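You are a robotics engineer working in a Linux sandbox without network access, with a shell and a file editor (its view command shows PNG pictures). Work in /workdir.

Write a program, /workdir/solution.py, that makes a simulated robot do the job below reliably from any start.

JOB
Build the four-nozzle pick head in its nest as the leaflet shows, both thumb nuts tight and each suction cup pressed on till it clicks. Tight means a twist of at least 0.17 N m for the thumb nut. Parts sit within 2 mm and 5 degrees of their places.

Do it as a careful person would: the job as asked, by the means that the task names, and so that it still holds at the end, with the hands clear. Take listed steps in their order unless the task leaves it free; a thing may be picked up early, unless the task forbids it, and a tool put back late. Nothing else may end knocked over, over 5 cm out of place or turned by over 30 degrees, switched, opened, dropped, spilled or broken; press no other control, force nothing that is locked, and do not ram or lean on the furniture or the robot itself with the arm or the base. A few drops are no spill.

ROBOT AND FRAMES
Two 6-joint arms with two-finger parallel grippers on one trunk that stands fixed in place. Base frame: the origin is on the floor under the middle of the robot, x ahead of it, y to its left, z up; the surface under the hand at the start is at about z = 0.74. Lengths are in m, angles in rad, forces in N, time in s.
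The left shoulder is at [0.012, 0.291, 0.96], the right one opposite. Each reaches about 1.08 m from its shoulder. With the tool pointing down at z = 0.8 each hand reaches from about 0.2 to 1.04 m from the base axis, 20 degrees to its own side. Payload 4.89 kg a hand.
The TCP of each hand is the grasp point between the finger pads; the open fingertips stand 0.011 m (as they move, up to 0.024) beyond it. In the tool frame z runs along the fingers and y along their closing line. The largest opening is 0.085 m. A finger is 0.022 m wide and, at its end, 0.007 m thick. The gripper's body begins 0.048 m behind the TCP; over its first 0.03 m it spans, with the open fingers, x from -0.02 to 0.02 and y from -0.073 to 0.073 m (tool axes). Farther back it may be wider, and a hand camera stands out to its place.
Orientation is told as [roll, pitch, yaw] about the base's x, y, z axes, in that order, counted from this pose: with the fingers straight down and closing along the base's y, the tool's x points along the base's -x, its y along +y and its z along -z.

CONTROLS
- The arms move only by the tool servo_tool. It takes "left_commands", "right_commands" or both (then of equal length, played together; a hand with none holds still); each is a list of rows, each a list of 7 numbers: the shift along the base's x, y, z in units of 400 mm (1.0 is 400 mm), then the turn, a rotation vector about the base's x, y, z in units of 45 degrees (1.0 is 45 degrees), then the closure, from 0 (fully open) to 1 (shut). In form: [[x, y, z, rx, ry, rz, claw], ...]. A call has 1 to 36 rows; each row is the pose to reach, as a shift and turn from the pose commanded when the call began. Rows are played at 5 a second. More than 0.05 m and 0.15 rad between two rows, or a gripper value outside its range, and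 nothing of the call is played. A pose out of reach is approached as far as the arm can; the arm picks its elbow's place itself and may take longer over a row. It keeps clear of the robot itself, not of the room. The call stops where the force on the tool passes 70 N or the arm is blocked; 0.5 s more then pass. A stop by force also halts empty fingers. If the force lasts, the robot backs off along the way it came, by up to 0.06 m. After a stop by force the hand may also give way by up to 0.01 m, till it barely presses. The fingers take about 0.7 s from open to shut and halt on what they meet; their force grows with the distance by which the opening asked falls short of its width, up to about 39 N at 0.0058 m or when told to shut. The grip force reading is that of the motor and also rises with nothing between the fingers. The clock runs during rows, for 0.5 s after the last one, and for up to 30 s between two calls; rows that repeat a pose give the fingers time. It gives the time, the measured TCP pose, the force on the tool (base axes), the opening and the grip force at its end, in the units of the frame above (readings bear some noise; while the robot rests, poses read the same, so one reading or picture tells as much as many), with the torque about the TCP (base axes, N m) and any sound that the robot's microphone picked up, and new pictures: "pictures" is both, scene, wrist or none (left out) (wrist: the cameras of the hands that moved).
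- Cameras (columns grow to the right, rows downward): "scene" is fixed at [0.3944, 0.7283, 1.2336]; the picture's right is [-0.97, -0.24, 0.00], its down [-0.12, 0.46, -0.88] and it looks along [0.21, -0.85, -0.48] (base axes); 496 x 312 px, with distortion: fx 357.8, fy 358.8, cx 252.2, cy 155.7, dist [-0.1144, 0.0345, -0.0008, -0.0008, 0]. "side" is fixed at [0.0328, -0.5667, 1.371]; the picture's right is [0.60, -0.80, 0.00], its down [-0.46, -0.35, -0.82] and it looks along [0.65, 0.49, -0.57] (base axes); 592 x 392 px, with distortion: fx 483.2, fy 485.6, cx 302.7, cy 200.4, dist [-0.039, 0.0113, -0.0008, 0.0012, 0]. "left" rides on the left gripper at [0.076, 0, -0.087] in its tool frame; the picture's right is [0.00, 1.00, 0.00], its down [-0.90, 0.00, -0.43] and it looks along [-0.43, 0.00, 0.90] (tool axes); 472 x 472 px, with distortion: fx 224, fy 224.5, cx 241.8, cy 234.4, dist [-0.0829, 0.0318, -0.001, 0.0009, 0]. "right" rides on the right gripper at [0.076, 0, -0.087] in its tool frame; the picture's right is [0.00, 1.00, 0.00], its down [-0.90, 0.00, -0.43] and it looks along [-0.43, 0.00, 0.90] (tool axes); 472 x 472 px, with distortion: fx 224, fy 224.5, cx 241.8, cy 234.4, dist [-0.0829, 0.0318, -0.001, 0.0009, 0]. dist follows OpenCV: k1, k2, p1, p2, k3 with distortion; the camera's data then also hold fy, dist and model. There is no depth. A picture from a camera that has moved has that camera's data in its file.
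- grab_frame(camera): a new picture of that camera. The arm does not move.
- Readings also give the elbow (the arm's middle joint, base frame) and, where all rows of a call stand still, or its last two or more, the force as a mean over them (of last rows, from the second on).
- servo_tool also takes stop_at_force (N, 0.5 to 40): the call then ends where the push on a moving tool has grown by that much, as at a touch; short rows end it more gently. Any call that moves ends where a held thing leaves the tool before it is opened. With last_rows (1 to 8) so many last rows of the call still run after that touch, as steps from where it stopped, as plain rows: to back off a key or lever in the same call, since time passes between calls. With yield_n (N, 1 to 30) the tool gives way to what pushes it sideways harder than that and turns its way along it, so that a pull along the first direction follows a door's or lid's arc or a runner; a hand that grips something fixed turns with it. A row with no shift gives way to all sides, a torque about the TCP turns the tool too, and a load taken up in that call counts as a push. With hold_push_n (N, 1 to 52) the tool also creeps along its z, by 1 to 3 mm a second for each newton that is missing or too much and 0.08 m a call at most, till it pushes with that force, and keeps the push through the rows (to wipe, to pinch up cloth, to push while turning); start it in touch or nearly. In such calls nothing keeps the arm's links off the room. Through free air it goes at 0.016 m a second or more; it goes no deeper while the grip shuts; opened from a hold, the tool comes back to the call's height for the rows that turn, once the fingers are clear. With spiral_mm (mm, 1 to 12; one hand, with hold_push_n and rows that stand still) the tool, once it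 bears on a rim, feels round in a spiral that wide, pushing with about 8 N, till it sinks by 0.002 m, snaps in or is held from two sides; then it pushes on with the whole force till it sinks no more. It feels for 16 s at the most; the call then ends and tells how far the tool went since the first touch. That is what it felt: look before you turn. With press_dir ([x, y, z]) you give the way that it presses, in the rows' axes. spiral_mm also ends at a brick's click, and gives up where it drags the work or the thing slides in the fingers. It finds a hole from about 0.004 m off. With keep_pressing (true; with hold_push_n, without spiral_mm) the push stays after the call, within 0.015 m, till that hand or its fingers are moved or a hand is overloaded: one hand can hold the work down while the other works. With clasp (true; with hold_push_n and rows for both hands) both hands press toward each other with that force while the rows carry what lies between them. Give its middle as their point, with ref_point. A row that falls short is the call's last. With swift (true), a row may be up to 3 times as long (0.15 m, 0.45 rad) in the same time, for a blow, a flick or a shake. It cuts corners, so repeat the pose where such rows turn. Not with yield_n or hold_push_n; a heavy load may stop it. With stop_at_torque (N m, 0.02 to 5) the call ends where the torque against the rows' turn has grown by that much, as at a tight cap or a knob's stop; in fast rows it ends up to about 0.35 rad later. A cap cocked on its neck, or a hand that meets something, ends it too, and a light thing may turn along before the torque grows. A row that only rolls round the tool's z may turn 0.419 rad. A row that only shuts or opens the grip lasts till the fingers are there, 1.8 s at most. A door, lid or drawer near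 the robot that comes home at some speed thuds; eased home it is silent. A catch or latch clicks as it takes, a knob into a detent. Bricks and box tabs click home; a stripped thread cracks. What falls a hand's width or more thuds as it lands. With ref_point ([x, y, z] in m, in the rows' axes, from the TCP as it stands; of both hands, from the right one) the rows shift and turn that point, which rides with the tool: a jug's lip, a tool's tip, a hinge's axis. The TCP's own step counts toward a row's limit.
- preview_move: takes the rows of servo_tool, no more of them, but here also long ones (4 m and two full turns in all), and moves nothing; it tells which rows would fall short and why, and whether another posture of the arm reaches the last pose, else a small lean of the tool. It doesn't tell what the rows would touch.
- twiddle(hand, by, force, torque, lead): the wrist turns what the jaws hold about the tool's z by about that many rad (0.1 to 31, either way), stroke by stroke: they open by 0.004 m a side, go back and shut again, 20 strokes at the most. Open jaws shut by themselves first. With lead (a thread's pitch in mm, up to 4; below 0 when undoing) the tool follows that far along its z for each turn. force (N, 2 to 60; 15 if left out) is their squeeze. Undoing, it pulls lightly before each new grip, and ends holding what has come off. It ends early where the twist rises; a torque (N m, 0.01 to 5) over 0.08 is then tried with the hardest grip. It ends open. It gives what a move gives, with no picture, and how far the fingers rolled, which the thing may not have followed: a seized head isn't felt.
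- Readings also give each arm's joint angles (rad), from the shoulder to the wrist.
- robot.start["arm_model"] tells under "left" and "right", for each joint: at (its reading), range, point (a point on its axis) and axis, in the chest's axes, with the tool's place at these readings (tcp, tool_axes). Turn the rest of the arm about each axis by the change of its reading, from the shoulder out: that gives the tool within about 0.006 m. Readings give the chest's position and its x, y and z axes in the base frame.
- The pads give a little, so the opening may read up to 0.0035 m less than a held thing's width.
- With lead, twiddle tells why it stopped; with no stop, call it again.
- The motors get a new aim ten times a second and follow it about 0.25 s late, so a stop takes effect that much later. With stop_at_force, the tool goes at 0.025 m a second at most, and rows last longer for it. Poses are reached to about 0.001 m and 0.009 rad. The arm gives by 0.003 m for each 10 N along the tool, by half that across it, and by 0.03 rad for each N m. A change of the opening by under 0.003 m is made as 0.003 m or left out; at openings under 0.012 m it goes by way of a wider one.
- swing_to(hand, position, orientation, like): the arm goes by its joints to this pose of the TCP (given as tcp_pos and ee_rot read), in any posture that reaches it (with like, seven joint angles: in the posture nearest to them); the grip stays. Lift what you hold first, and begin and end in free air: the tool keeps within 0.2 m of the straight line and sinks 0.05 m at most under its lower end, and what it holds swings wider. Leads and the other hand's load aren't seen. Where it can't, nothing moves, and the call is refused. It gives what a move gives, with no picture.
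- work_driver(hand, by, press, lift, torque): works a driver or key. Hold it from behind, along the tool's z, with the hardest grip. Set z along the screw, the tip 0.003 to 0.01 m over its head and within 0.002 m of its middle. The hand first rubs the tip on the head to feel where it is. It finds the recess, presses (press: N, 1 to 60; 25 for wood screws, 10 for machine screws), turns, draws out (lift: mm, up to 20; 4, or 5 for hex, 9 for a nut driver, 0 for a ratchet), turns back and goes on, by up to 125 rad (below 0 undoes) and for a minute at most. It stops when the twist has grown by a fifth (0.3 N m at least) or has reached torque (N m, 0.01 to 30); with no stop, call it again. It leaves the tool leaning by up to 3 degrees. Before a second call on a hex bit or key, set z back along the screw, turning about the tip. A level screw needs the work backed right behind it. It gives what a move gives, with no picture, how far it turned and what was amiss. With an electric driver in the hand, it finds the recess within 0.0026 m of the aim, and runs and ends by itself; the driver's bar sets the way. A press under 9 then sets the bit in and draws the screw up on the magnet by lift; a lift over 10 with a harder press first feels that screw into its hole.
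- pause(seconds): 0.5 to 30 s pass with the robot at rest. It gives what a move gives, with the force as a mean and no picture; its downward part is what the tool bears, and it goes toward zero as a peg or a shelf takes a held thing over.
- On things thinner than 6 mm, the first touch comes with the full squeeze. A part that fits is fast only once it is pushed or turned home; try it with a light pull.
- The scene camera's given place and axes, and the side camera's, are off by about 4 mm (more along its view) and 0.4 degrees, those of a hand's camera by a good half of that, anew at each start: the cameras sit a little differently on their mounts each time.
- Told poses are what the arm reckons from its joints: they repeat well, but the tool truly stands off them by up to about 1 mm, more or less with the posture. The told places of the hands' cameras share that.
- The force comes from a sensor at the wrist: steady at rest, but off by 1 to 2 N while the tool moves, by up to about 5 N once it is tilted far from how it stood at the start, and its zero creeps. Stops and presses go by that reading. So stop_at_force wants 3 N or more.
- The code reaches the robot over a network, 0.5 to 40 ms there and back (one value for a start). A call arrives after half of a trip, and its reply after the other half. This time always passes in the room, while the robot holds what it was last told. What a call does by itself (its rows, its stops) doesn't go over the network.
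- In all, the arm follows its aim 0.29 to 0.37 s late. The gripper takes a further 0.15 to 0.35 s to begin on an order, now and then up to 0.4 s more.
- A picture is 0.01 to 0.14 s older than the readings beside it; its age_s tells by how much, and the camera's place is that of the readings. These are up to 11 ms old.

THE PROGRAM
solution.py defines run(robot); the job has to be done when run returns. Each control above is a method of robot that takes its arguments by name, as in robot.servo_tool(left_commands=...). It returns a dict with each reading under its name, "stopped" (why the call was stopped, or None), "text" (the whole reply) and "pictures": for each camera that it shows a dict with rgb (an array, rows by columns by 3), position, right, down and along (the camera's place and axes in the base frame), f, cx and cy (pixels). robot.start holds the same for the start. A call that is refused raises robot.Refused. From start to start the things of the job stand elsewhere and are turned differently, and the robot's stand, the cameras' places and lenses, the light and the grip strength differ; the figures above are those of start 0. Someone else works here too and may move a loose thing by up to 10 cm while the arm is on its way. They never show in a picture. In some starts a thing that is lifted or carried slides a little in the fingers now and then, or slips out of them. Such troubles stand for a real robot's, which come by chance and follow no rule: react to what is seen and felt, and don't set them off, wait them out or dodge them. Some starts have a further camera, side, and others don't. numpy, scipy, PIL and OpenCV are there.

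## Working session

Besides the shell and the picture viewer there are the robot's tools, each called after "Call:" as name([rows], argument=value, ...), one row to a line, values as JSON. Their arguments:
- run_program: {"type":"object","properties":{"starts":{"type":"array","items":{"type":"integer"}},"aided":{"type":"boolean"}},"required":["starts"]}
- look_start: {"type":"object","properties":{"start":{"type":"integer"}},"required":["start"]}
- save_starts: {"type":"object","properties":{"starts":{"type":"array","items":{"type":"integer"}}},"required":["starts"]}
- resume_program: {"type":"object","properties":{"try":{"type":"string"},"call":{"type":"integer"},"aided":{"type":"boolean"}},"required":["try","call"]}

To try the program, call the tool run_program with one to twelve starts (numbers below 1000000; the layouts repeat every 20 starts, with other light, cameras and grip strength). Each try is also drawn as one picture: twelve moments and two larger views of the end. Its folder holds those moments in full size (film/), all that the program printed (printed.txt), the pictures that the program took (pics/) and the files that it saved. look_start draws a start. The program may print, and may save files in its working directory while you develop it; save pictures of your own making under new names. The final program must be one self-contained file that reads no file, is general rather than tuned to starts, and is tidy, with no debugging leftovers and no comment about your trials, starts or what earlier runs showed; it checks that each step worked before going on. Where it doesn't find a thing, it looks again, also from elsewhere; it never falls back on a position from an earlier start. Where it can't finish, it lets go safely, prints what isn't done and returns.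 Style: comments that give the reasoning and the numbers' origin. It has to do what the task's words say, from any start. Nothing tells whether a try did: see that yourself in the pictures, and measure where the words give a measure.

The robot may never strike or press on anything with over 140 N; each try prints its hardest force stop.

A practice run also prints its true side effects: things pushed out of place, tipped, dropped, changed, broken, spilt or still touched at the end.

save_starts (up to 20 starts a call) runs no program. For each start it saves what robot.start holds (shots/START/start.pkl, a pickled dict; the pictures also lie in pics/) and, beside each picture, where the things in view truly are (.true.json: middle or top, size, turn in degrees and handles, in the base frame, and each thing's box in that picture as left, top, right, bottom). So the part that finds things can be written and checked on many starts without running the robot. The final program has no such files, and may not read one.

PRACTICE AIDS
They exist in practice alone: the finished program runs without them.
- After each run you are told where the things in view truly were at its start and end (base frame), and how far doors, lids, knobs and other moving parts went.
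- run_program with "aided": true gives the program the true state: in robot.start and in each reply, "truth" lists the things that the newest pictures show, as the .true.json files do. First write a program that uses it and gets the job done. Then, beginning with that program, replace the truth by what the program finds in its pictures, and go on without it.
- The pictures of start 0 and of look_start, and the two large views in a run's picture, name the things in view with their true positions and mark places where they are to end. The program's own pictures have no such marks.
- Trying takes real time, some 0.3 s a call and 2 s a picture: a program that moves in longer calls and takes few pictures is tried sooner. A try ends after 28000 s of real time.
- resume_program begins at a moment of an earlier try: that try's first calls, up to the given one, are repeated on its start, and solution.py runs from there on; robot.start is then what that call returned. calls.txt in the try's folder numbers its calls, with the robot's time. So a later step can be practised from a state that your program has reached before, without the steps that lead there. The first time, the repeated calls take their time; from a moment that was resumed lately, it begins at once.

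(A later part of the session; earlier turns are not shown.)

View /workdir/v/0_left.png

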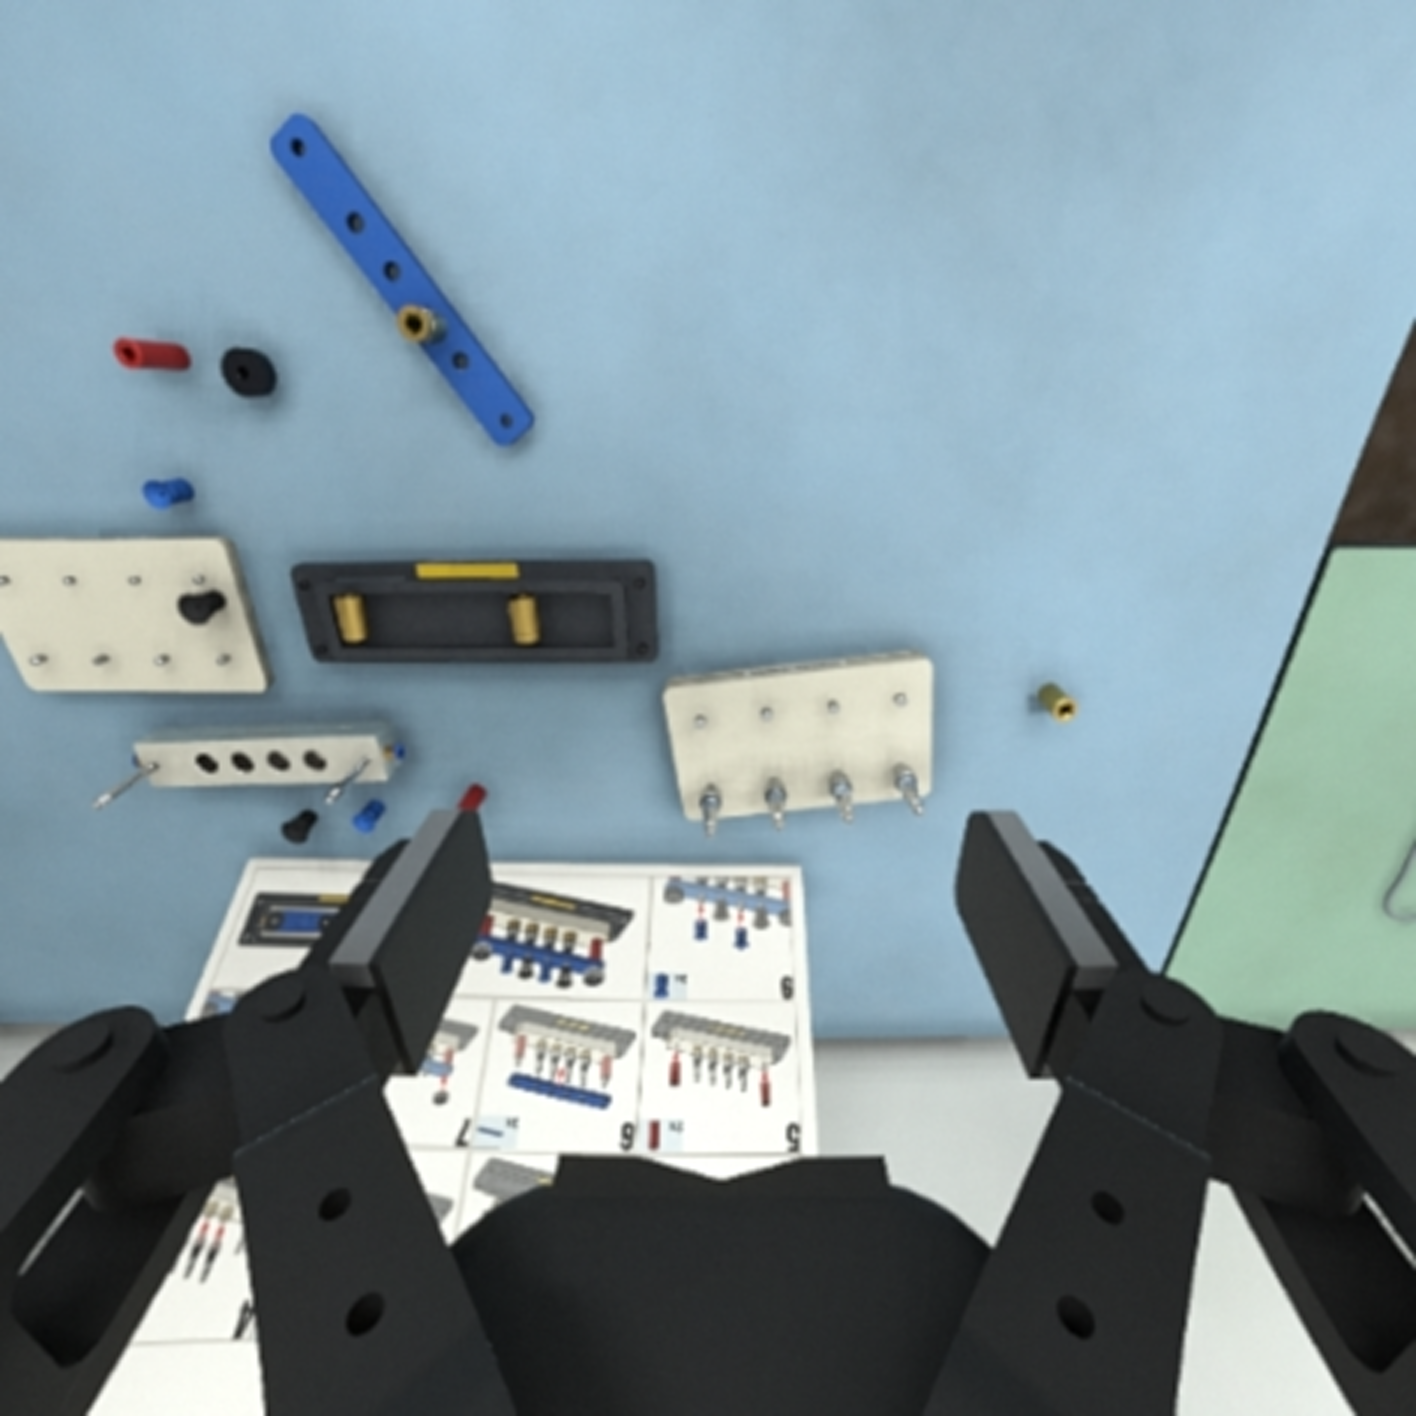

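```bash
cd /workdir; cat > dump.py <<'E'
import json,glob,pickle
for s in range(20):
    th={}
    for f in glob.glob(f'shots/{s}/pics/*.true.json'):
        for t in json.load(open(f))['things']:
            th[(t['name'],tuple(t['centre']))]=t
    st=pickle.load(open(f'shots/{s}/start.pkl','rb'))
    print('---',s,list(st['pictures']),st['left_tcp_pos'],st['right_tcp_pos'],st['chest position'],st['chest axes'][0])
    for k in sorted(th):
        t=th[k]
        print('  %-15s'%t['name'],t['centre'],t['size'][0],'yaw',t['yaw'],'tilt',t['tilt'],t['foot_top_z'],{a:b for a,b in t.items() if a not in('name','centre','size','yaw','tilt','foot_top_z','box')} or '')
E
python3 dump.py
```

```text
--- 0 ['scene', 'right', 'left', 'side'] [0.5526, 0.094, 1.0541] [0.6702, -0.3537, 1.0106] [0.0, 0.0001, 0.96] [1.0, 0.0004, 0.0]
  guide bush      [0.446, -0.06, 0.761] 0.016 yaw -105.0 tilt 0 [0.748, 0.774] 
  guide bush      [0.601, -0.132, 0.758] 0.016 yaw -90.0 tilt 90 [0.747, 0.769] 
  guide bush      [0.602, -0.026, 0.758] 0.016 yaw -88.0 tilt 90 [0.747, 0.769] 
  guide bush      [0.659, 0.308, 0.753] 0.016 yaw -163.0 tilt 0 [0.74, 0.766] 
  keeper bar      [0.43, -0.07, 0.744] 0.172 yaw -145.0 tilt 0 [0.74, 0.748] 
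  manifold block  [0.701, -0.218, 0.777] 0.186 yaw 92.0 tilt 0 [0.74, 0.814] 
  nozzle shaft    [0.706, 0.21, 0.777] 0.015 yaw -83.0 tilt 0 [0.744, 0.81] 
  nozzle shaft    [0.711, 0.168, 0.777] 0.015 yaw -83.0 tilt 0 [0.744, 0.81] 
  nozzle shaft    [0.716, 0.127, 0.777] 0.015 yaw -83.0 tilt 0 [0.744, 0.81] 
  nozzle shaft    [0.721, 0.085, 0.777] 0.015 yaw -83.0 tilt 0 [0.744, 0.81] 
  spacer sleeve   [0.457, -0.209, 0.757] 0.014 yaw -48.0 tilt 0 [0.74, 0.774] 
  spacer sleeve   [0.737, -0.082, 0.757] 0.014 yaw -39.0 tilt 0 [0.74, 0.774] 
  suction cup     [0.527, -0.23, 0.751] 0.016 yaw 167.0 tilt 0 [0.74, 0.761] 
  suction cup     [0.592, -0.223, 0.76] 0.02 yaw -5.0 tilt 0 [0.75, 0.771] 
  suction cup     [0.751, -0.16, 0.751] 0.016 yaw 62.0 tilt 0 [0.74, 0.761] 
  suction cup     [0.76, -0.214, 0.751] 0.02 yaw 105.0 tilt 0 [0.74, 0.761] 
--- 1 ['scene', 'right', 'left', 'side'] [0.6079, 0.4279, 1.0072] [0.5474, -0.1208, 1.0241] [0.0, -0.0, 0.9601] [1.0, 0.0, 0.0]
  guide bush      [0.437, 0.116, 0.753] 0.016 yaw 54.0 tilt 0 [0.74, 0.766] 
  guide bush      [0.537, 0.278, 0.753] 0.016 yaw -136.0 tilt 0 [0.74, 0.766] 
  guide bush      [0.612, -0.172, 0.758] 0.016 yaw 131.0 tilt 90 [0.747, 0.769] 
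  guide bush      [0.651, 0.089, 0.748] 0.016 yaw -93.0 tilt 90 [0.737, 0.759] 
  keeper bar      [0.511, 0.268, 0.744] 0.172 yaw 79.0 tilt 0 [0.74, 0.748] 
  manifold block  [0.722, 0.112, 0.777] 0.186 yaw 68.0 tilt 0 [0.74, 0.814] 
  nozzle shaft    [0.631, 0.209, 0.777] 0.015 yaw -90.0 tilt 0 [0.744, 0.81] 
  nozzle shaft    [0.631, 0.251, 0.777] 0.015 yaw -90.0 tilt 0 [0.744, 0.81] 
  nozzle shaft    [0.631, 0.293, 0.777] 0.015 yaw -90.0 tilt 0 [0.744, 0.81] 
  nozzle shaft    [0.631, 0.335, 0.777] 0.015 yaw -90.0 tilt 0 [0.744, 0.81] 
  spacer sleeve   [0.378, -0.116, 0.757] 0.014 yaw 22.0 tilt 0 [0.74, 0.774] 
  spacer sleeve   [0.537, 0.13, 0.757] 0.014 yaw -152.0 tilt 0 [0.74, 0.774] 
  suction cup     [0.425, 0.015, 0.751] 0.02 yaw -61.0 tilt 0 [0.74, 0.761] 
  suction cup     [0.532, -0.055, 0.751] 0.016 yaw 46.0 tilt 0 [0.74, 0.761] 
  suction cup     [0.608, 0.048, 0.761] 0.02 yaw -169.0 tilt 0 [0.75, 0.771] 
  suction cup     [0.661, -0.153, 0.747] 0.016 yaw -76.0 tilt 87 [0.735, 0.759] 
--- 2 ['scene', 'right', 'left', 'side'] [0.5282, 0.1869, 1.0131] [0.683, -0.2047, 1.0253] [0.0001, -0.0001, 0.9599] [1.0, 0.0, 0.0]
  guide bush      [0.483, 0.119, 0.753] 0.016 yaw -76.0 tilt 0 [0.74, 0.766] 
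  guide bush      [0.519, 0.272, 0.753] 0.016 yaw 117.0 tilt 0 [0.74, 0.766] 
  guide bush      [0.658, 0.384, 0.753] 0.016 yaw 73.0 tilt 0 [0.74, 0.766] 
  guide bush      [0.747, 0.311, 0.753] 0.016 yaw 179.0 tilt 0 [0.74, 0.766] 
  keeper bar      [0.499, -0.068, 0.744] 0.172 yaw 165.0 tilt 0 [0.74, 0.748] 
  manifold block  [0.774, 0.022, 0.777] 0.186 yaw 110.0 tilt 0 [0.74, 0.814] 
  nozzle shaft    [0.642, 0.329, 0.777] 0.015 yaw -88.0 tilt 0 [0.744, 0.81] 
  nozzle shaft    [0.643, 0.288, 0.777] 0.015 yaw -88.0 tilt 0 [0.744, 0.81] 
  nozzle shaft    [0.644, 0.246, 0.777] 0.015 yaw -88.0 tilt 0 [0.744, 0.81] 
  nozzle shaft    [0.646, 0.204, 0.777] 0.015 yaw -88.0 tilt 0 [0.744, 0.81] 
  spacer sleeve   [0.492, -0.342, 0.757] 0.014 yaw 65.0 tilt 0 [0.74, 0.774] 
  spacer sleeve   [0.819, -0.189, 0.757] 0.014 yaw 39.0 tilt 0 [0.74, 0.774] 
  suction cup     [0.535, 0.04, 0.751] 0.016 yaw -174.0 tilt 0 [0.74, 0.761] 
  suction cup     [0.576, -0.005, 0.751] 0.016 yaw 133.0 tilt 0 [0.74, 0.761] 
  suction cup     [0.605, 0.048, 0.748] 0.02 yaw 88.0 tilt 81 [0.734, 0.763] 
  suction cup     [0.78, -0.31, 0.751] 0.02 yaw -20.0 tilt 0 [0.74, 0.761] 
--- 3 ['scene', 'right', 'left', 'side'] [0.5828, 0.2418, 1.0366] [0.6356, -0.3036, 1.0631] [-0.0001, -0.0002, 0.9602] [1.0, 0.0004, 0.0]
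  guide bush      [0.463, 0.038, 0.748] 0.016 yaw 167.0 tilt 90 [0.738, 0.757] 
  guide bush      [0.549, 0.372, 0.753] 0.016 yaw -23.0 tilt 0 [0.74, 0.766] 
  guide bush      [0.679, 0.365, 0.753] 0.016 yaw 149.0 tilt 0 [0.74, 0.766] 
  guide bush      [0.684, 0.111, 0.753] 0.016 yaw -71.0 tilt 0 [0.74, 0.766] 
  keeper bar      [0.418, -0.197, 0.744] 0.172 yaw 78.0 tilt 0 [0.74, 0.748] 
  manifold block  [0.74, 0.018, 0.777] 0.186 yaw -82.0 tilt 0 [0.74, 0.814] 
  nozzle shaft    [0.511, 0.08, 0.777] 0.015 yaw -95.0 tilt 0 [0.744, 0.81] 
  nozzle shaft    [0.515, 0.122, 0.777] 0.015 yaw -95.0 tilt 0 [0.744, 0.81] 
  nozzle shaft    [0.518, 0.164, 0.777] 0.015 yaw -95.0 tilt 0 [0.744, 0.81] 
  nozzle shaft    [0.521, 0.206, 0.777] 0.015 yaw -95.0 tilt 0 [0.744, 0.81] 
  spacer sleeve   [0.567, -0.191, 0.767] 0.014 yaw 148.0 tilt 0 [0.75, 0.784] 
  spacer sleeve   [0.654, 0.059, 0.747] 0.014 yaw 93.0 tilt 90 [0.738, 0.756] 
  suction cup     [0.392, -0.338, 0.751] 0.016 yaw -147.0 tilt 0 [0.74, 0.761] 
  suction cup     [0.407, -0.246, 0.759] 0.02 yaw -91.0 tilt 0 [0.748, 0.769] 
  suction cup     [0.575, -0.12, 0.761] 0.016 yaw 24.0 tilt 0 [0.75, 0.771] 
  suction cup     [0.658, -0.379, 0.751] 0.02 yaw -165.0 tilt 0 [0.74, 0.761] 
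--- 4 ['scene', 'right', 'left', 'side'] [0.6417, 0.3815, 0.9884] [0.7006, -0.2407, 0.9839] [-0.0001, -0.0001, 0.9601] [1.0, 0.0, 0.0]
  guide bush      [0.447, 0.065, 0.748] 0.016 yaw 11.0 tilt 90 [0.737, 0.759] 
  guide bush      [0.6, 0.024, 0.763] 0.016 yaw -86.0 tilt 0 [0.75, 0.776] 
  guide bush      [0.674, 0.27, 0.753] 0.016 yaw -171.0 tilt 0 [0.74, 0.766] 
  guide bush      [0.707, 0.206, 0.753] 0.016 yaw -179.0 tilt 0 [0.74, 0.766] 
  keeper bar      [0.423, 0.166, 0.744] 0.172 yaw 101.0 tilt 0 [0.74, 0.748] 
  manifold block  [0.724, 0.021, 0.777] 0.186 yaw 112.0 tilt 0 [0.74, 0.814] 
  nozzle shaft    [0.631, 0.159, 0.777] 0.015 yaw -90.0 tilt 0 [0.744, 0.81] 
  nozzle shaft    [0.631, 0.201, 0.777] 0.015 yaw -90.0 tilt 0 [0.744, 0.81] 
  nozzle shaft    [0.631, 0.243, 0.777] 0.015 yaw -90.0 tilt 0 [0.744, 0.81] 
  nozzle shaft    [0.631, 0.285, 0.777] 0.015 yaw -90.0 tilt 0 [0.744, 0.81] 
  spacer sleeve   [0.717, -0.359, 0.757] 0.014 yaw 98.0 tilt 0 [0.74, 0.774] 
  spacer sleeve   [0.745, -0.108, 0.757] 0.014 yaw 83.0 tilt 0 [0.74, 0.774] 
  suction cup     [0.398, -0.099, 0.751] 0.02 yaw 110.0 tilt 0 [0.74, 0.761] 
  suction cup     [0.457, -0.08, 0.751] 0.02 yaw -129.0 tilt 0 [0.74, 0.761] 
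  suction cup     [0.674, -0.167, 0.747] 0.016 yaw -89.0 tilt 87 [0.737, 0.757] 
  suction cup     [0.682, -0.236, 0.751] 0.016 yaw -50.0 tilt 0 [0.74, 0.761] 
--- 5 ['scene', 'right', 'left', 'side'] [0.5766, 0.1669, 1.0803] [0.5085, -0.3281, 0.9818] [0.0002, 0.0001, 0.96] [1.0, 0.0004, 0.0]
  guide bush      [0.534, -0.097, 0.753] 0.016 yaw 63.0 tilt 0 [0.74, 0.766] 
  guide bush      [0.592, -0.035, 0.753] 0.016 yaw 33.0 tilt 0 [0.74, 0.766] 
  guide bush      [0.704, -0.083, 0.763] 0.016 yaw 135.0 tilt 0 [0.75, 0.776] 
  guide bush      [0.859, 0.089, 0.753] 0.016 yaw 98.0 tilt 0 [0.74, 0.766] 
  keeper bar      [0.521, -0.287, 0.744] 0.172 yaw -84.0 tilt 0 [0.74, 0.748] 
  manifold block  [0.828, -0.111, 0.777] 0.186 yaw 82.0 tilt 0 [0.74, 0.814] 
  nozzle shaft    [0.622, 0.057, 0.777] 0.015 yaw -119.0 tilt 0 [0.744, 0.81] 
  nozzle shaft    [0.643, 0.093, 0.777] 0.015 yaw -119.0 tilt 0 [0.744, 0.81] 
  nozzle shaft    [0.663, 0.13, 0.777] 0.015 yaw -119.0 tilt 0 [0.744, 0.81] 
  nozzle shaft    [0.684, 0.167, 0.777] 0.015 yaw -119.0 tilt 0 [0.744, 0.81] 
  spacer sleeve   [0.489, -0.286, 0.747] 0.014 yaw -82.0 tilt 90 [0.739, 0.755] 
  spacer sleeve   [0.57, -0.297, 0.757] 0.014 yaw 21.0 tilt 0 [0.74, 0.774] 
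  suction cup     [0.577, -0.088, 0.751] 0.02 yaw 137.0 tilt 0 [0.74, 0.761] 
  suction cup     [0.617, -0.254, 0.751] 0.016 yaw 39.0 tilt 0 [0.74, 0.761] 
  suction cup     [0.705, -0.263, 0.76] 0.016 yaw 123.0 tilt 0 [0.75, 0.771] 
  suction cup     [0.841, 0.038, 0.751] 0.02 yaw -129.0 tilt 0 [0.74, 0.761] 
--- 6 ['scene', 'right', 'left', 'side'] [0.6597, 0.2812, 1.0282] [0.6628, -0.2838, 1.0684] [0.0, 0.0001, 0.9599] [1.0, 0.0, 0.0]
  guide bush      [0.5, -0.075, 0.753] 0.016 yaw -24.0 tilt 0 [0.74, 0.766] 
  guide bush      [0.523, 0.045, 0.753] 0.016 yaw -90.0 tilt 0 [0.74, 0.766] 
  guide bush      [0.57, 0.098, 0.748] 0.016 yaw -87.0 tilt 90 [0.738, 0.757] 
  guide bush      [0.741, 0.208, 0.753] 0.016 yaw -165.0 tilt 0 [0.74, 0.766] 
  keeper bar      [0.523, 0.185, 0.744] 0.172 yaw 98.0 tilt 0 [0.74, 0.748] 
  manifold block  [0.73, 0.006, 0.777] 0.186 yaw -89.0 tilt 0 [0.74, 0.814] 
  nozzle shaft    [0.661, 0.247, 0.777] 0.015 yaw -87.0 tilt 0 [0.744, 0.81] 
  nozzle shaft    [0.664, 0.205, 0.777] 0.015 yaw -87.0 tilt 0 [0.744, 0.81] 
  nozzle shaft    [0.666, 0.163, 0.777] 0.015 yaw -87.0 tilt 0 [0.744, 0.81] 
  nozzle shaft    [0.668, 0.121, 0.777] 0.015 yaw -87.0 tilt 0 [0.744, 0.81] 
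  spacer sleeve   [0.596, -0.285, 0.767] 0.014 yaw -49.0 tilt 0 [0.75, 0.784] 
  spacer sleeve   [0.662, -0.218, 0.757] 0.014 yaw -127.0 tilt 0 [0.74, 0.774] 
  suction cup     [0.432, -0.169, 0.751] 0.016 yaw -47.0 tilt 0 [0.74, 0.761] 
  suction cup     [0.451, -0.118, 0.751] 0.02 yaw -96.0 tilt 0 [0.74, 0.761] 
  suction cup     [0.492, -0.116, 0.751] 0.02 yaw -128.0 tilt 0 [0.74, 0.761] 
  suction cup     [0.529, 0.007, 0.751] 0.016 yaw -96.0 tilt 0 [0.74, 0.761] 
--- 7 ['scene', 'right', 'left', 'side'] [0.5947, 0.3262, 1.0394] [0.5639, -0.1961, 1.0653] [-0.0001, -0.0001, 0.9601] [1.0, 0.0, 0.0]
  guide bush      [0.474, 0.166, 0.761] 0.016 yaw 10.0 tilt 0 [0.748, 0.774] 
  guide bush      [0.49, -0.023, 0.753] 0.016 yaw 174.0 tilt 0 [0.74, 0.766] 
  guide bush      [0.582, 0.399, 0.753] 0.016 yaw -99.0 tilt 0 [0.74, 0.766] 
  guide bush      [0.669, 0.364, 0.753] 0.016 yaw 22.0 tilt 0 [0.74, 0.766] 
  keeper bar      [0.394, 0.155, 0.744] 0.172 yaw 16.0 tilt 0 [0.74, 0.748] 
  manifold block  [0.69, 0.052, 0.777] 0.186 yaw -114.0 tilt 0 [0.74, 0.814] 
  nozzle shaft    [0.628, 0.182, 0.777] 0.015 yaw -93.0 tilt 0 [0.744, 0.81] 
  nozzle shaft    [0.631, 0.224, 0.777] 0.015 yaw -93.0 tilt 0 [0.744, 0.81] 
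  nozzle shaft    [0.633, 0.266, 0.777] 0.015 yaw -93.0 tilt 0 [0.744, 0.81] 
  nozzle shaft    [0.635, 0.308, 0.777] 0.015 yaw -93.0 tilt 0 [0.744, 0.81] 
  spacer sleeve   [0.413, -0.106, 0.757] 0.014 yaw -80.0 tilt 0 [0.74, 0.774] 
  spacer sleeve   [0.761, -0.091, 0.757] 0.014 yaw -20.0 tilt 0 [0.74, 0.774] 
  suction cup     [0.419, -0.196, 0.751] 0.016 yaw -8.0 tilt 0 [0.74, 0.761] 
  suction cup     [0.494, -0.277, 0.751] 0.016 yaw 89.0 tilt 0 [0.74, 0.761] 
  suction cup     [0.698, -0.11, 0.751] 0.02 yaw 115.0 tilt 0 [0.74, 0.761] 
  suction cup     [0.784, -0.165, 0.751] 0.02 yaw 32.0 tilt 0 [0.74, 0.761] 
--- 8 ['scene', 'right', 'left', 'side'] [0.6297, 0.2747, 1.053] [0.5377, -0.1591, 1.0584] [-0.0001, 0.0, 0.9599] [1.0, 0.0, 0.0]
  guide bush      [0.527, 0.163, 0.748] 0.016 yaw 11.0 tilt 90 [0.737, 0.759] 
  guide bush      [0.589, 0.424, 0.753] 0.016 yaw 59.0 tilt 0 [0.74, 0.766] 
  guide bush      [0.737, 0.191, 0.753] 0.016 yaw -110.0 tilt 0 [0.74, 0.766] 
  guide bush      [0.765, 0.08, 0.753] 0.016 yaw -100.0 tilt 0 [0.74, 0.766] 
  keeper bar      [0.49, 0.074, 0.744] 0.172 yaw -126.0 tilt 0 [0.74, 0.748] 
  manifold block  [0.773, -0.149, 0.777] 0.186 yaw 111.0 tilt 0 [0.74, 0.814] 
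  nozzle shaft    [0.622, 0.216, 0.777] 0.015 yaw -94.0 tilt 0 [0.744, 0.81] 
  nozzle shaft    [0.624, 0.258, 0.777] 0.015 yaw -94.0 tilt 0 [0.744, 0.81] 
  nozzle shaft    [0.627, 0.3, 0.777] 0.015 yaw -94.0 tilt 0 [0.744, 0.81] 
  nozzle shaft    [0.63, 0.341, 0.777] 0.015 yaw -94.0 tilt 0 [0.744, 0.81] 
  spacer sleeve   [0.516, 0.008, 0.757] 0.014 yaw -134.0 tilt 0 [0.74, 0.774] 
  spacer sleeve   [0.528, -0.18, 0.757] 0.014 yaw 2.0 tilt 0 [0.74, 0.774] 
  suction cup     [0.504, 0.093, 0.759] 0.02 yaw -172.0 tilt 0 [0.748, 0.769] 
  suction cup     [0.505, -0.079, 0.751] 0.016 yaw -105.0 tilt 0 [0.74, 0.761] 
  suction cup     [0.654, -0.223, 0.76] 0.016 yaw -56.0 tilt 0 [0.75, 0.771] 
  suction cup     [0.774, -0.352, 0.751] 0.02 yaw -88.0 tilt 0 [0.74, 0.761] 
--- 9 ['scene', 'right', 'left', 'side'] [0.5711, 0.2237, 1.0381] [0.6493, -0.2933, 1.0162] [-0.0001, -0.0001, 0.96] [1.0, 0.0, 0.0]
  guide bush      [0.501, 0.052, 0.753] 0.016 yaw 84.0 tilt 0 [0.74, 0.766] 
  guide bush      [0.514, 0.314, 0.753] 0.016 yaw 60.0 tilt 0 [0.74, 0.766] 
  guide bush      [0.564, 0.416, 0.753] 0.016 yaw -12.0 tilt 0 [0.74, 0.766] 
  guide bush      [0.745, 0.258, 0.753] 0.016 yaw 127.0 tilt 0 [0.74, 0.766] 
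  keeper bar      [0.44, 0.129, 0.744] 0.172 yaw 97.0 tilt 0 [0.74, 0.748] 
  manifold block  [0.758, 0.034, 0.777] 0.186 yaw -89.0 tilt 0 [0.74, 0.814] 
  nozzle shaft    [0.709, 0.207, 0.777] 0.015 yaw -93.0 tilt 0 [0.744, 0.81] 
  nozzle shaft    [0.711, 0.249, 0.777] 0.015 yaw -93.0 tilt 0 [0.744, 0.81] 
  nozzle shaft    [0.713, 0.291, 0.777] 0.015 yaw -93.0 tilt 0 [0.744, 0.81] 
  nozzle shaft    [0.716, 0.333, 0.777] 0.015 yaw -93.0 tilt 0 [0.744, 0.81] 
  spacer sleeve   [0.69, -0.232, 0.757] 0.014 yaw -9.0 tilt 0 [0.74, 0.774] 
  spacer sleeve   [0.693, -0.047, 0.757] 0.014 yaw -22.0 tilt 0 [0.74, 0.774] 
  suction cup     [0.479, -0.128, 0.751] 0.02 yaw -86.0 tilt 0 [0.74, 0.761] 
  suction cup     [0.516, 0.089, 0.751] 0.016 yaw -117.0 tilt 0 [0.74, 0.761] 
  suction cup     [0.667, 0.144, 0.751] 0.016 yaw 173.0 tilt 0 [0.74, 0.761] 
  suction cup     [0.768, -0.332, 0.751] 0.02 yaw -50.0 tilt 0 [0.74, 0.761] 
--- 10 ['scene', 'right', 'left', 'side'] [0.553, 0.2655, 1.0599] [0.5641, -0.3328, 0.9828] [0.0, -0.0002, 0.9599] [1.0, 0.0004, 0.0]
  guide bush      [0.458, 0.17, 0.753] 0.016 yaw 82.0 tilt 0 [0.74, 0.766] 
  guide bush      [0.478, 0.116, 0.753] 0.016 yaw 102.0 tilt 0 [0.74, 0.766] 
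  guide bush      [0.522, 0.301, 0.753] 0.016 yaw 46.0 tilt 0 [0.74, 0.766] 
  guide bush      [0.523, -0.185, 0.753] 0.016 yaw 30.0 tilt 0 [0.74, 0.766] 
  keeper bar      [0.463, -0.155, 0.744] 0.172 yaw -84.0 tilt 0 [0.74, 0.748] 
  manifold block  [0.667, -0.004, 0.777] 0.186 yaw 102.0 tilt 0 [0.74, 0.814] 
  nozzle shaft    [0.631, 0.137, 0.777] 0.015 yaw -94.0 tilt 0 [0.744, 0.81] 
  nozzle shaft    [0.634, 0.179, 0.777] 0.015 yaw -94.0 tilt 0 [0.744, 0.81] 
  nozzle shaft    [0.637, 0.221, 0.777] 0.015 yaw -94.0 tilt 0 [0.744, 0.81] 
  nozzle shaft    [0.64, 0.263, 0.777] 0.015 yaw -94.0 tilt 0 [0.744, 0.81] 
  spacer sleeve   [0.508, 0.011, 0.757] 0.014 yaw -116.0 tilt 0 [0.74, 0.774] 
  spacer sleeve   [0.54, -0.104, 0.757] 0.014 yaw -13.0 tilt 0 [0.74, 0.774] 
  suction cup     [0.488, -0.024, 0.751] 0.016 yaw -18.0 tilt 0 [0.74, 0.761] 
  suction cup     [0.604, -0.024, 0.761] 0.02 yaw 176.0 tilt 0 [0.75, 0.771] 
  suction cup     [0.624, -0.436, 0.751] 0.016 yaw -23.0 tilt 0 [0.74, 0.761] 
  suction cup     [0.635, -0.237, 0.76] 0.02 yaw 91.0 tilt 0 [0.75, 0.771] 
--- 11 ['scene', 'right', 'left', 'side'] [0.5161, 0.3013, 1.079] [0.5151, -0.221, 1.0649] [-0.0, 0.0, 0.96] [1.0, 0.0, 0.0]
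  guide bush      [0.623, -0.053, 0.753] 0.016 yaw 74.0 tilt 0 [0.74, 0.766] 
  guide bush      [0.655, 0.116, 0.753] 0.016 yaw -115.0 tilt 0 [0.74, 0.766] 
  guide bush      [0.793, 0.063, 0.753] 0.016 yaw 74.0 tilt 0 [0.74, 0.766] 
  guide bush      [0.87, 0.235, 0.753] 0.016 yaw -22.0 tilt 0 [0.74, 0.766] 
  keeper bar      [0.534, 0.237, 0.744] 0.172 yaw 110.0 tilt 0 [0.74, 0.748] 
  manifold block  [0.846, 0.023, 0.777] 0.186 yaw 89.0 tilt 0 [0.74, 0.814] 
  nozzle shaft    [0.792, 0.266, 0.777] 0.015 yaw -97.0 tilt 0 [0.744, 0.81] 
  nozzle shaft    [0.797, 0.308, 0.777] 0.015 yaw -97.0 tilt 0 [0.744, 0.81] 
  nozzle shaft    [0.802, 0.35, 0.777] 0.015 yaw -97.0 tilt 0 [0.744, 0.81] 
  nozzle shaft    [0.808, 0.391, 0.777] 0.015 yaw -97.0 tilt 0 [0.744, 0.81] 
  spacer sleeve   [0.615, 0.133, 0.757] 0.014 yaw 33.0 tilt 0 [0.74, 0.774] 
  spacer sleeve   [0.844, 0.148, 0.757] 0.014 yaw 173.0 tilt 0 [0.74, 0.774] 
  suction cup     [0.648, 0.044, 0.751] 0.016 yaw -15.0 tilt 0 [0.74, 0.761] 
  suction cup     [0.715, -0.221, 0.76] 0.016 yaw -41.0 tilt 0 [0.75, 0.771] 
  suction cup     [0.859, -0.134, 0.751] 0.02 yaw -87.0 tilt 0 [0.74, 0.761] 
  suction cup     [0.925, -0.148, 0.751] 0.02 yaw 127.0 tilt 0 [0.74, 0.761] 
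--- 12 ['scene', 'right', 'left', 'side'] [0.5382, 0.1548, 1.0352] [0.5018, -0.2498, 1.0251] [0.0001, 0.0001, 0.9599] [1.0, 0.0, 0.0]
  guide bush      [0.67, -0.089, 0.753] 0.016 yaw -137.0 tilt 0 [0.74, 0.766] 
  guide bush      [0.75, 0.027, 0.763] 0.016 yaw -178.0 tilt 0 [0.75, 0.776] 
  guide bush      [0.758, 0.114, 0.753] 0.016 yaw -159.0 tilt 0 [0.74, 0.766] 
  guide bush      [0.786, 0.329, 0.753] 0.016 yaw -72.0 tilt 0 [0.74, 0.766] 
  keeper bar      [0.553, 0.019, 0.744] 0.172 yaw 161.0 tilt 0 [0.74, 0.748] 
  manifold block  [0.863, -0.031, 0.777] 0.186 yaw -80.0 tilt 0 [0.74, 0.814] 
  nozzle shaft    [0.65, 0.295, 0.777] 0.015 yaw -75.0 tilt 0 [0.744, 0.81] 
  nozzle shaft    [0.662, 0.254, 0.777] 0.015 yaw -75.0 tilt 0 [0.744, 0.81] 
  nozzle shaft    [0.673, 0.214, 0.777] 0.015 yaw -75.0 tilt 0 [0.744, 0.81] 
  nozzle shaft    [0.684, 0.173, 0.777] 0.015 yaw -75.0 tilt 0 [0.744, 0.81] 
  spacer sleeve   [0.799, 0.025, 0.757] 0.014 yaw 50.0 tilt 0 [0.74, 0.774] 
  spacer sleeve   [0.841, 0.089, 0.757] 0.014 yaw -55.0 tilt 0 [0.74, 0.774] 
  suction cup     [0.685, -0.017, 0.751] 0.02 yaw 7.0 tilt 0 [0.74, 0.761] 
  suction cup     [0.754, -0.385, 0.751] 0.016 yaw -172.0 tilt 0 [0.74, 0.761] 
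  suction cup     [0.85, -0.39, 0.751] 0.02 yaw -9.0 tilt 0 [0.74, 0.761] 
  suction cup     [0.867, -0.234, 0.751] 0.016 yaw 36.0 tilt 0 [0.74, 0.761] 
--- 13 ['scene', 'right', 'left', 'side'] [0.619, 0.2574, 1.0067] [0.5342, -0.1691, 1.0628] [-0.0, 0.0001, 0.9601] [1.0, 0.0, 0.0]
  guide bush      [0.517, 0.225, 0.753] 0.016 yaw -63.0 tilt 0 [0.74, 0.766] 
  guide bush      [0.652, 0.255, 0.753] 0.016 yaw 151.0 tilt 0 [0.74, 0.766] 
  guide bush      [0.656, 0.362, 0.753] 0.016 yaw 46.0 tilt 0 [0.74, 0.766] 
  guide bush      [0.711, -0.121, 0.753] 0.016 yaw 45.0 tilt 0 [0.74, 0.766] 
  keeper bar      [0.526, -0.037, 0.744] 0.172 yaw 19.0 tilt 0 [0.74, 0.748] 
  manifold block  [0.511, 0.069, 0.777] 0.186 yaw -163.0 tilt 0 [0.74, 0.814] 
  nozzle shaft    [0.704, 0.147, 0.777] 0.015 yaw -122.0 tilt 0 [0.744, 0.81] 
  nozzle shaft    [0.726, 0.183, 0.777] 0.015 yaw -122.0 tilt 0 [0.744, 0.81] 
  nozzle shaft    [0.749, 0.218, 0.777] 0.015 yaw -122.0 tilt 0 [0.744, 0.81] 
  nozzle shaft    [0.771, 0.254, 0.777] 0.015 yaw -122.0 tilt 0 [0.744, 0.81] 
  spacer sleeve   [0.568, -0.128, 0.757] 0.014 yaw -115.0 tilt 0 [0.74, 0.774] 
  spacer sleeve   [0.726, 0.086, 0.757] 0.014 yaw 158.0 tilt 0 [0.74, 0.774] 
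  suction cup     [0.511, -0.308, 0.751] 0.016 yaw 147.0 tilt 0 [0.74, 0.761] 
  suction cup     [0.653, -0.056, 0.761] 0.016 yaw -154.0 tilt 0 [0.75, 0.771] 
  suction cup     [0.793, -0.194, 0.751] 0.02 yaw -91.0 tilt 0 [0.74, 0.761] 
  suction cup     [0.896, -0.314, 0.751] 0.02 yaw -176.0 tilt 0 [0.74, 0.761] 
--- 14 ['scene', 'right', 'left', 'side'] [0.6765, 0.3257, 1.0174] [0.5949, -0.1736, 1.0554] [0.0001, -0.0001, 0.9598] [1.0, 0.0, 0.0]
  guide bush      [0.578, 0.117, 0.753] 0.016 yaw -159.0 tilt 0 [0.74, 0.766] 
  guide bush      [0.651, -0.035, 0.758] 0.016 yaw -89.0 tilt 90 [0.747, 0.769] 
  guide bush      [0.715, 0.364, 0.753] 0.016 yaw 124.0 tilt 0 [0.74, 0.766] 
  guide bush      [0.725, 0.108, 0.753] 0.016 yaw -167.0 tilt 0 [0.74, 0.766] 
  keeper bar      [0.414, 0.082, 0.744] 0.172 yaw -116.0 tilt 0 [0.74, 0.748] 
  manifold block  [0.786, -0.044, 0.777] 0.186 yaw -89.0 tilt 0 [0.74, 0.814] 
  nozzle shaft    [0.687, 0.309, 0.777] 0.015 yaw -79.0 tilt 0 [0.744, 0.81] 
  nozzle shaft    [0.695, 0.268, 0.777] 0.015 yaw -79.0 tilt 0 [0.744, 0.81] 
  nozzle shaft    [0.703, 0.227, 0.777] 0.015 yaw -79.0 tilt 0 [0.744, 0.81] 
  nozzle shaft    [0.711, 0.186, 0.777] 0.015 yaw -79.0 tilt 0 [0.744, 0.81] 
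  spacer sleeve   [0.536, -0.086, 0.757] 0.014 yaw -167.0 tilt 0 [0.74, 0.774] 
  spacer sleeve   [0.728, -0.011, 0.757] 0.014 yaw 46.0 tilt 0 [0.74, 0.774] 
  suction cup     [0.521, 0.075, 0.751] 0.016 yaw 156.0 tilt 0 [0.74, 0.761] 
  suction cup     [0.548, -0.123, 0.751] 0.016 yaw 152.0 tilt 0 [0.74, 0.761] 
  suction cup     [0.661, 0.045, 0.761] 0.02 yaw 56.0 tilt 0 [0.75, 0.771] 
  suction cup     [0.758, -0.262, 0.751] 0.02 yaw 93.0 tilt 0 [0.74, 0.761] 
--- 15 ['scene', 'right', 'left', 'side'] [0.6361, 0.4253, 1.046] [0.6715, -0.2276, 0.9824] [0.0001, -0.0001, 0.9598] [1.0, 0.0, 0.0]
  guide bush      [0.424, -0.015, 0.753] 0.016 yaw -102.0 tilt 0 [0.74, 0.766] 
  guide bush      [0.59, -0.087, 0.758] 0.016 yaw 5.0 tilt 90 [0.748, 0.767] 
  guide bush      [0.622, 0.431, 0.753] 0.016 yaw 17.0 tilt 0 [0.74, 0.766] 
  guide bush      [0.69, 0.201, 0.753] 0.016 yaw -160.0 tilt 0 [0.74, 0.766] 
  keeper bar      [0.418, -0.092, 0.744] 0.172 yaw -122.0 tilt 0 [0.74, 0.748] 
  manifold block  [0.747, 0.1, 0.777] 0.186 yaw -96.0 tilt 0 [0.74, 0.814] 
  nozzle shaft    [0.53, 0.372, 0.777] 0.015 yaw -62.0 tilt 0 [0.744, 0.81] 
  nozzle shaft    [0.55, 0.335, 0.777] 0.015 yaw -62.0 tilt 0 [0.744, 0.81] 
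  nozzle shaft    [0.569, 0.298, 0.777] 0.015 yaw -62.0 tilt 0 [0.744, 0.81] 
  nozzle shaft    [0.589, 0.261, 0.777] 0.015 yaw -62.0 tilt 0 [0.744, 0.81] 
  spacer sleeve   [0.488, -0.349, 0.757] 0.014 yaw 59.0 tilt 0 [0.74, 0.774] 
  spacer sleeve   [0.522, 0.084, 0.757] 0.014 yaw 21.0 tilt 0 [0.74, 0.774] 
  suction cup     [0.552, -0.302, 0.751] 0.02 yaw 162.0 tilt 0 [0.74, 0.761] 
  suction cup     [0.604, -0.145, 0.76] 0.02 yaw 159.0 tilt 0 [0.75, 0.771] 
  suction cup     [0.653, 0.015, 0.747] 0.016 yaw -87.0 tilt 87 [0.735, 0.759] 
  suction cup     [0.74, -0.08, 0.751] 0.016 yaw -145.0 tilt 0 [0.74, 0.761] 
--- 16 ['scene', 'right', 'left', 'side'] [0.6573, 0.3065, 1.074] [0.656, -0.3884, 1.0312] [-0.0, -0.0, 0.9597] [1.0, 0.0, 0.0]
  guide bush      [0.689, 0.174, 0.753] 0.016 yaw 12.0 tilt 0 [0.74, 0.766] 
  guide bush      [0.746, -0.002, 0.763] 0.016 yaw -169.0 tilt 0 [0.75, 0.776] 
  guide bush      [0.811, 0.249, 0.753] 0.016 yaw 137.0 tilt 0 [0.74, 0.766] 
  guide bush      [0.823, 0.209, 0.753] 0.016 yaw 77.0 tilt 0 [0.74, 0.766] 
  keeper bar      [0.599, -0.094, 0.744] 0.172 yaw 169.0 tilt 0 [0.74, 0.748] 
  manifold block  [0.849, -0.074, 0.777] 0.186 yaw -86.0 tilt 0 [0.74, 0.814] 
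  nozzle shaft    [0.781, 0.059, 0.777] 0.015 yaw -90.0 tilt 0 [0.744, 0.81] 
  nozzle shaft    [0.781, 0.101, 0.777] 0.015 yaw -90.0 tilt 0 [0.744, 0.81] 
  nozzle shaft    [0.781, 0.143, 0.777] 0.015 yaw -90.0 tilt 0 [0.744, 0.81] 
  nozzle shaft    [0.781, 0.185, 0.777] 0.015 yaw -90.0 tilt 0 [0.744, 0.81] 
  spacer sleeve   [0.84, -0.496, 0.757] 0.014 yaw -5.0 tilt 0 [0.74, 0.774] 
  spacer sleeve   [0.854, -0.405, 0.757] 0.014 yaw -133.0 tilt 0 [0.74, 0.774] 
  suction cup     [0.581, -0.339, 0.751] 0.016 yaw 10.0 tilt 0 [0.74, 0.761] 
  suction cup     [0.625, -0.181, 0.751] 0.02 yaw -77.0 tilt 0 [0.74, 0.761] 
  suction cup     [0.829, -0.455, 0.751] 0.016 yaw 30.0 tilt 0 [0.74, 0.761] 
  suction cup     [0.916, -0.428, 0.751] 0.02 yaw -147.0 tilt 0 [0.74, 0.761] 
--- 17 ['scene', 'right', 'left', 'side'] [0.5314, 0.324, 1.0496] [0.5283, -0.1897, 1.0782] [-0.0001, 0.0002, 0.9599] [1.0, 0.0, 0.0]
  guide bush      [0.555, 0.068, 0.753] 0.016 yaw 58.0 tilt 0 [0.74, 0.766] 
  guide bush      [0.57, 0.24, 0.753] 0.016 yaw 30.0 tilt 0 [0.74, 0.766] 
  guide bush      [0.644, 0.031, 0.753] 0.016 yaw 35.0 tilt 0 [0.74, 0.766] 
  guide bush      [0.688, 0.374, 0.753] 0.016 yaw 146.0 tilt 0 [0.74, 0.766] 
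  keeper bar      [0.585, 0.352, 0.744] 0.172 yaw -70.0 tilt 0 [0.74, 0.748] 
  manifold block  [0.832, 0.136, 0.777] 0.186 yaw -78.0 tilt 0 [0.74, 0.814] 
  nozzle shaft    [0.741, 0.311, 0.777] 0.015 yaw -86.0 tilt 0 [0.744, 0.81] 
  nozzle shaft    [0.743, 0.27, 0.777] 0.015 yaw -86.0 tilt 0 [0.744, 0.81] 
  nozzle shaft    [0.746, 0.228, 0.777] 0.015 yaw -86.0 tilt 0 [0.744, 0.81] 
  nozzle shaft    [0.749, 0.186, 0.777] 0.015 yaw -86.0 tilt 0 [0.744, 0.81] 
  spacer sleeve   [0.648, -0.011, 0.757] 0.014 yaw 90.0 tilt 0 [0.74, 0.774] 
  spacer sleeve   [0.817, -0.172, 0.757] 0.014 yaw -64.0 tilt 0 [0.74, 0.774] 
  suction cup     [0.573, -0.071, 0.751] 0.016 yaw 78.0 tilt 0 [0.74, 0.761] 
  suction cup     [0.598, -0.304, 0.751] 0.02 yaw -109.0 tilt 0 [0.74, 0.761] 
  suction cup     [0.705, 0.018, 0.761] 0.016 yaw 103.0 tilt 0 [0.75, 0.771] 
  suction cup     [0.876, -0.243, 0.751] 0.02 yaw 8.0 tilt 0 [0.74, 0.761] 
--- 18 ['scene', 'right', 'left', 'side'] [0.4937, 0.2658, 1.0666] [0.6615, -0.2985, 1.0105] [0.0002, -0.0, 0.96] [1.0, 0.0004, 0.0]
  guide bush      [0.531, 0.271, 0.753] 0.016 yaw 158.0 tilt 0 [0.74, 0.766] 
  guide bush      [0.561, 0.324, 0.753] 0.016 yaw 172.0 tilt 0 [0.74, 0.766] 
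  guide bush      [0.579, -0.032, 0.753] 0.016 yaw -94.0 tilt 0 [0.74, 0.766] 
  guide bush      [0.621, 0.117, 0.753] 0.016 yaw 53.0 tilt 0 [0.74, 0.766] 
  keeper bar      [0.416, -0.052, 0.744] 0.172 yaw 83.0 tilt 0 [0.74, 0.748] 
  manifold block  [0.764, -0.016, 0.777] 0.186 yaw 87.0 tilt 0 [0.74, 0.814] 
  nozzle shaft    [0.729, 0.289, 0.777] 0.015 yaw -60.0 tilt 0 [0.744, 0.81] 
  nozzle shaft    [0.75, 0.253, 0.777] 0.015 yaw -60.0 tilt 0 [0.744, 0.81] 
  nozzle shaft    [0.771, 0.216, 0.777] 0.015 yaw -60.0 tilt 0 [0.744, 0.81] 
  nozzle shaft    [0.791, 0.18, 0.777] 0.015 yaw -60.0 tilt 0 [0.744, 0.81] 
  spacer sleeve   [0.557, -0.287, 0.767] 0.014 yaw -73.0 tilt 0 [0.75, 0.784] 
  spacer sleeve   [0.76, -0.273, 0.757] 0.014 yaw -83.0 tilt 0 [0.74, 0.774] 
  suction cup     [0.518, 0.007, 0.751] 0.016 yaw -133.0 tilt 0 [0.74, 0.761] 
  suction cup     [0.645, -0.087, 0.761] 0.02 yaw -128.0 tilt 0 [0.75, 0.771] 
  suction cup     [0.753, -0.172, 0.751] 0.016 yaw -93.0 tilt 0 [0.74, 0.761] 
  suction cup     [0.816, -0.064, 0.751] 0.02 yaw -21.0 tilt 0 [0.74, 0.761] 
--- 19 ['scene', 'right', 'left', 'side'] [0.5746, 0.2328, 1.0186] [0.5572, -0.2184, 1.069] [0.0001, 0.0001, 0.9598] [1.0, 0.0, 0.0]
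  guide bush      [0.587, 0.22, 0.753] 0.016 yaw -145.0 tilt 0 [0.74, 0.766] 
  guide bush      [0.616, 0.17, 0.753] 0.016 yaw -113.0 tilt 0 [0.74, 0.766] 
  guide bush      [0.763, -0.065, 0.753] 0.016 yaw 10.0 tilt 0 [0.74, 0.766] 
  guide bush      [0.867, 0.113, 0.753] 0.016 yaw 48.0 tilt 0 [0.74, 0.766] 
  keeper bar      [0.502, -0.088, 0.744] 0.172 yaw 13.0 tilt 0 [0.74, 0.748] 
  manifold block  [0.834, -0.042, 0.777] 0.186 yaw -94.0 tilt 0 [0.74, 0.814] 
  nozzle shaft    [0.738, 0.152, 0.777] 0.015 yaw -108.0 tilt 0 [0.744, 0.81] 
  nozzle shaft    [0.751, 0.192, 0.777] 0.015 yaw -108.0 tilt 0 [0.744, 0.81] 
  nozzle shaft    [0.764, 0.232, 0.777] 0.015 yaw -108.0 tilt 0 [0.744, 0.81] 
  nozzle shaft    [0.776, 0.272, 0.777] 0.015 yaw -108.0 tilt 0 [0.744, 0.81] 
  spacer sleeve   [0.547, -0.199, 0.757] 0.014 yaw -83.0 tilt 0 [0.74, 0.774] 
  spacer sleeve   [0.623, -0.184, 0.757] 0.014 yaw 166.0 tilt 0 [0.74, 0.774] 
  suction cup     [0.563, -0.077, 0.759] 0.02 yaw 72.0 tilt 0 [0.748, 0.769] 
  suction cup     [0.735, -0.317, 0.76] 0.016 yaw 7.0 tilt 0 [0.75, 0.771] 
  suction cup     [0.767, 0.054, 0.751] 0.02 yaw -164.0 tilt 0 [0.74, 0.761] 
  suction cup     [0.863, -0.213, 0.751] 0.016 yaw 56.0 tilt 0 [0.74, 0.761] 
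```

```bash
cd /workdir; python3 -c "
import cv2,numpy as np
for k in range(5):
    rows=[]
    for r in range(2):
        row=[]
        for c in range(2):
            s=k*4+r*2+c
            im=cv2.imread(f'shots/{s}/pics/000_side.png')
            im=cv2.resize(im,(900,600),interpolation=cv2.INTER_CUBIC)
            cv2.putText(im,str(s),(10,40),0,1.2,(0,0,255),2)
            row.append(im)
        rows.append(np.hstack(row))
    cv2.imwrite(f'v/side_{k}.png',np.vstack(rows))
"

```

```text
(no output)
```

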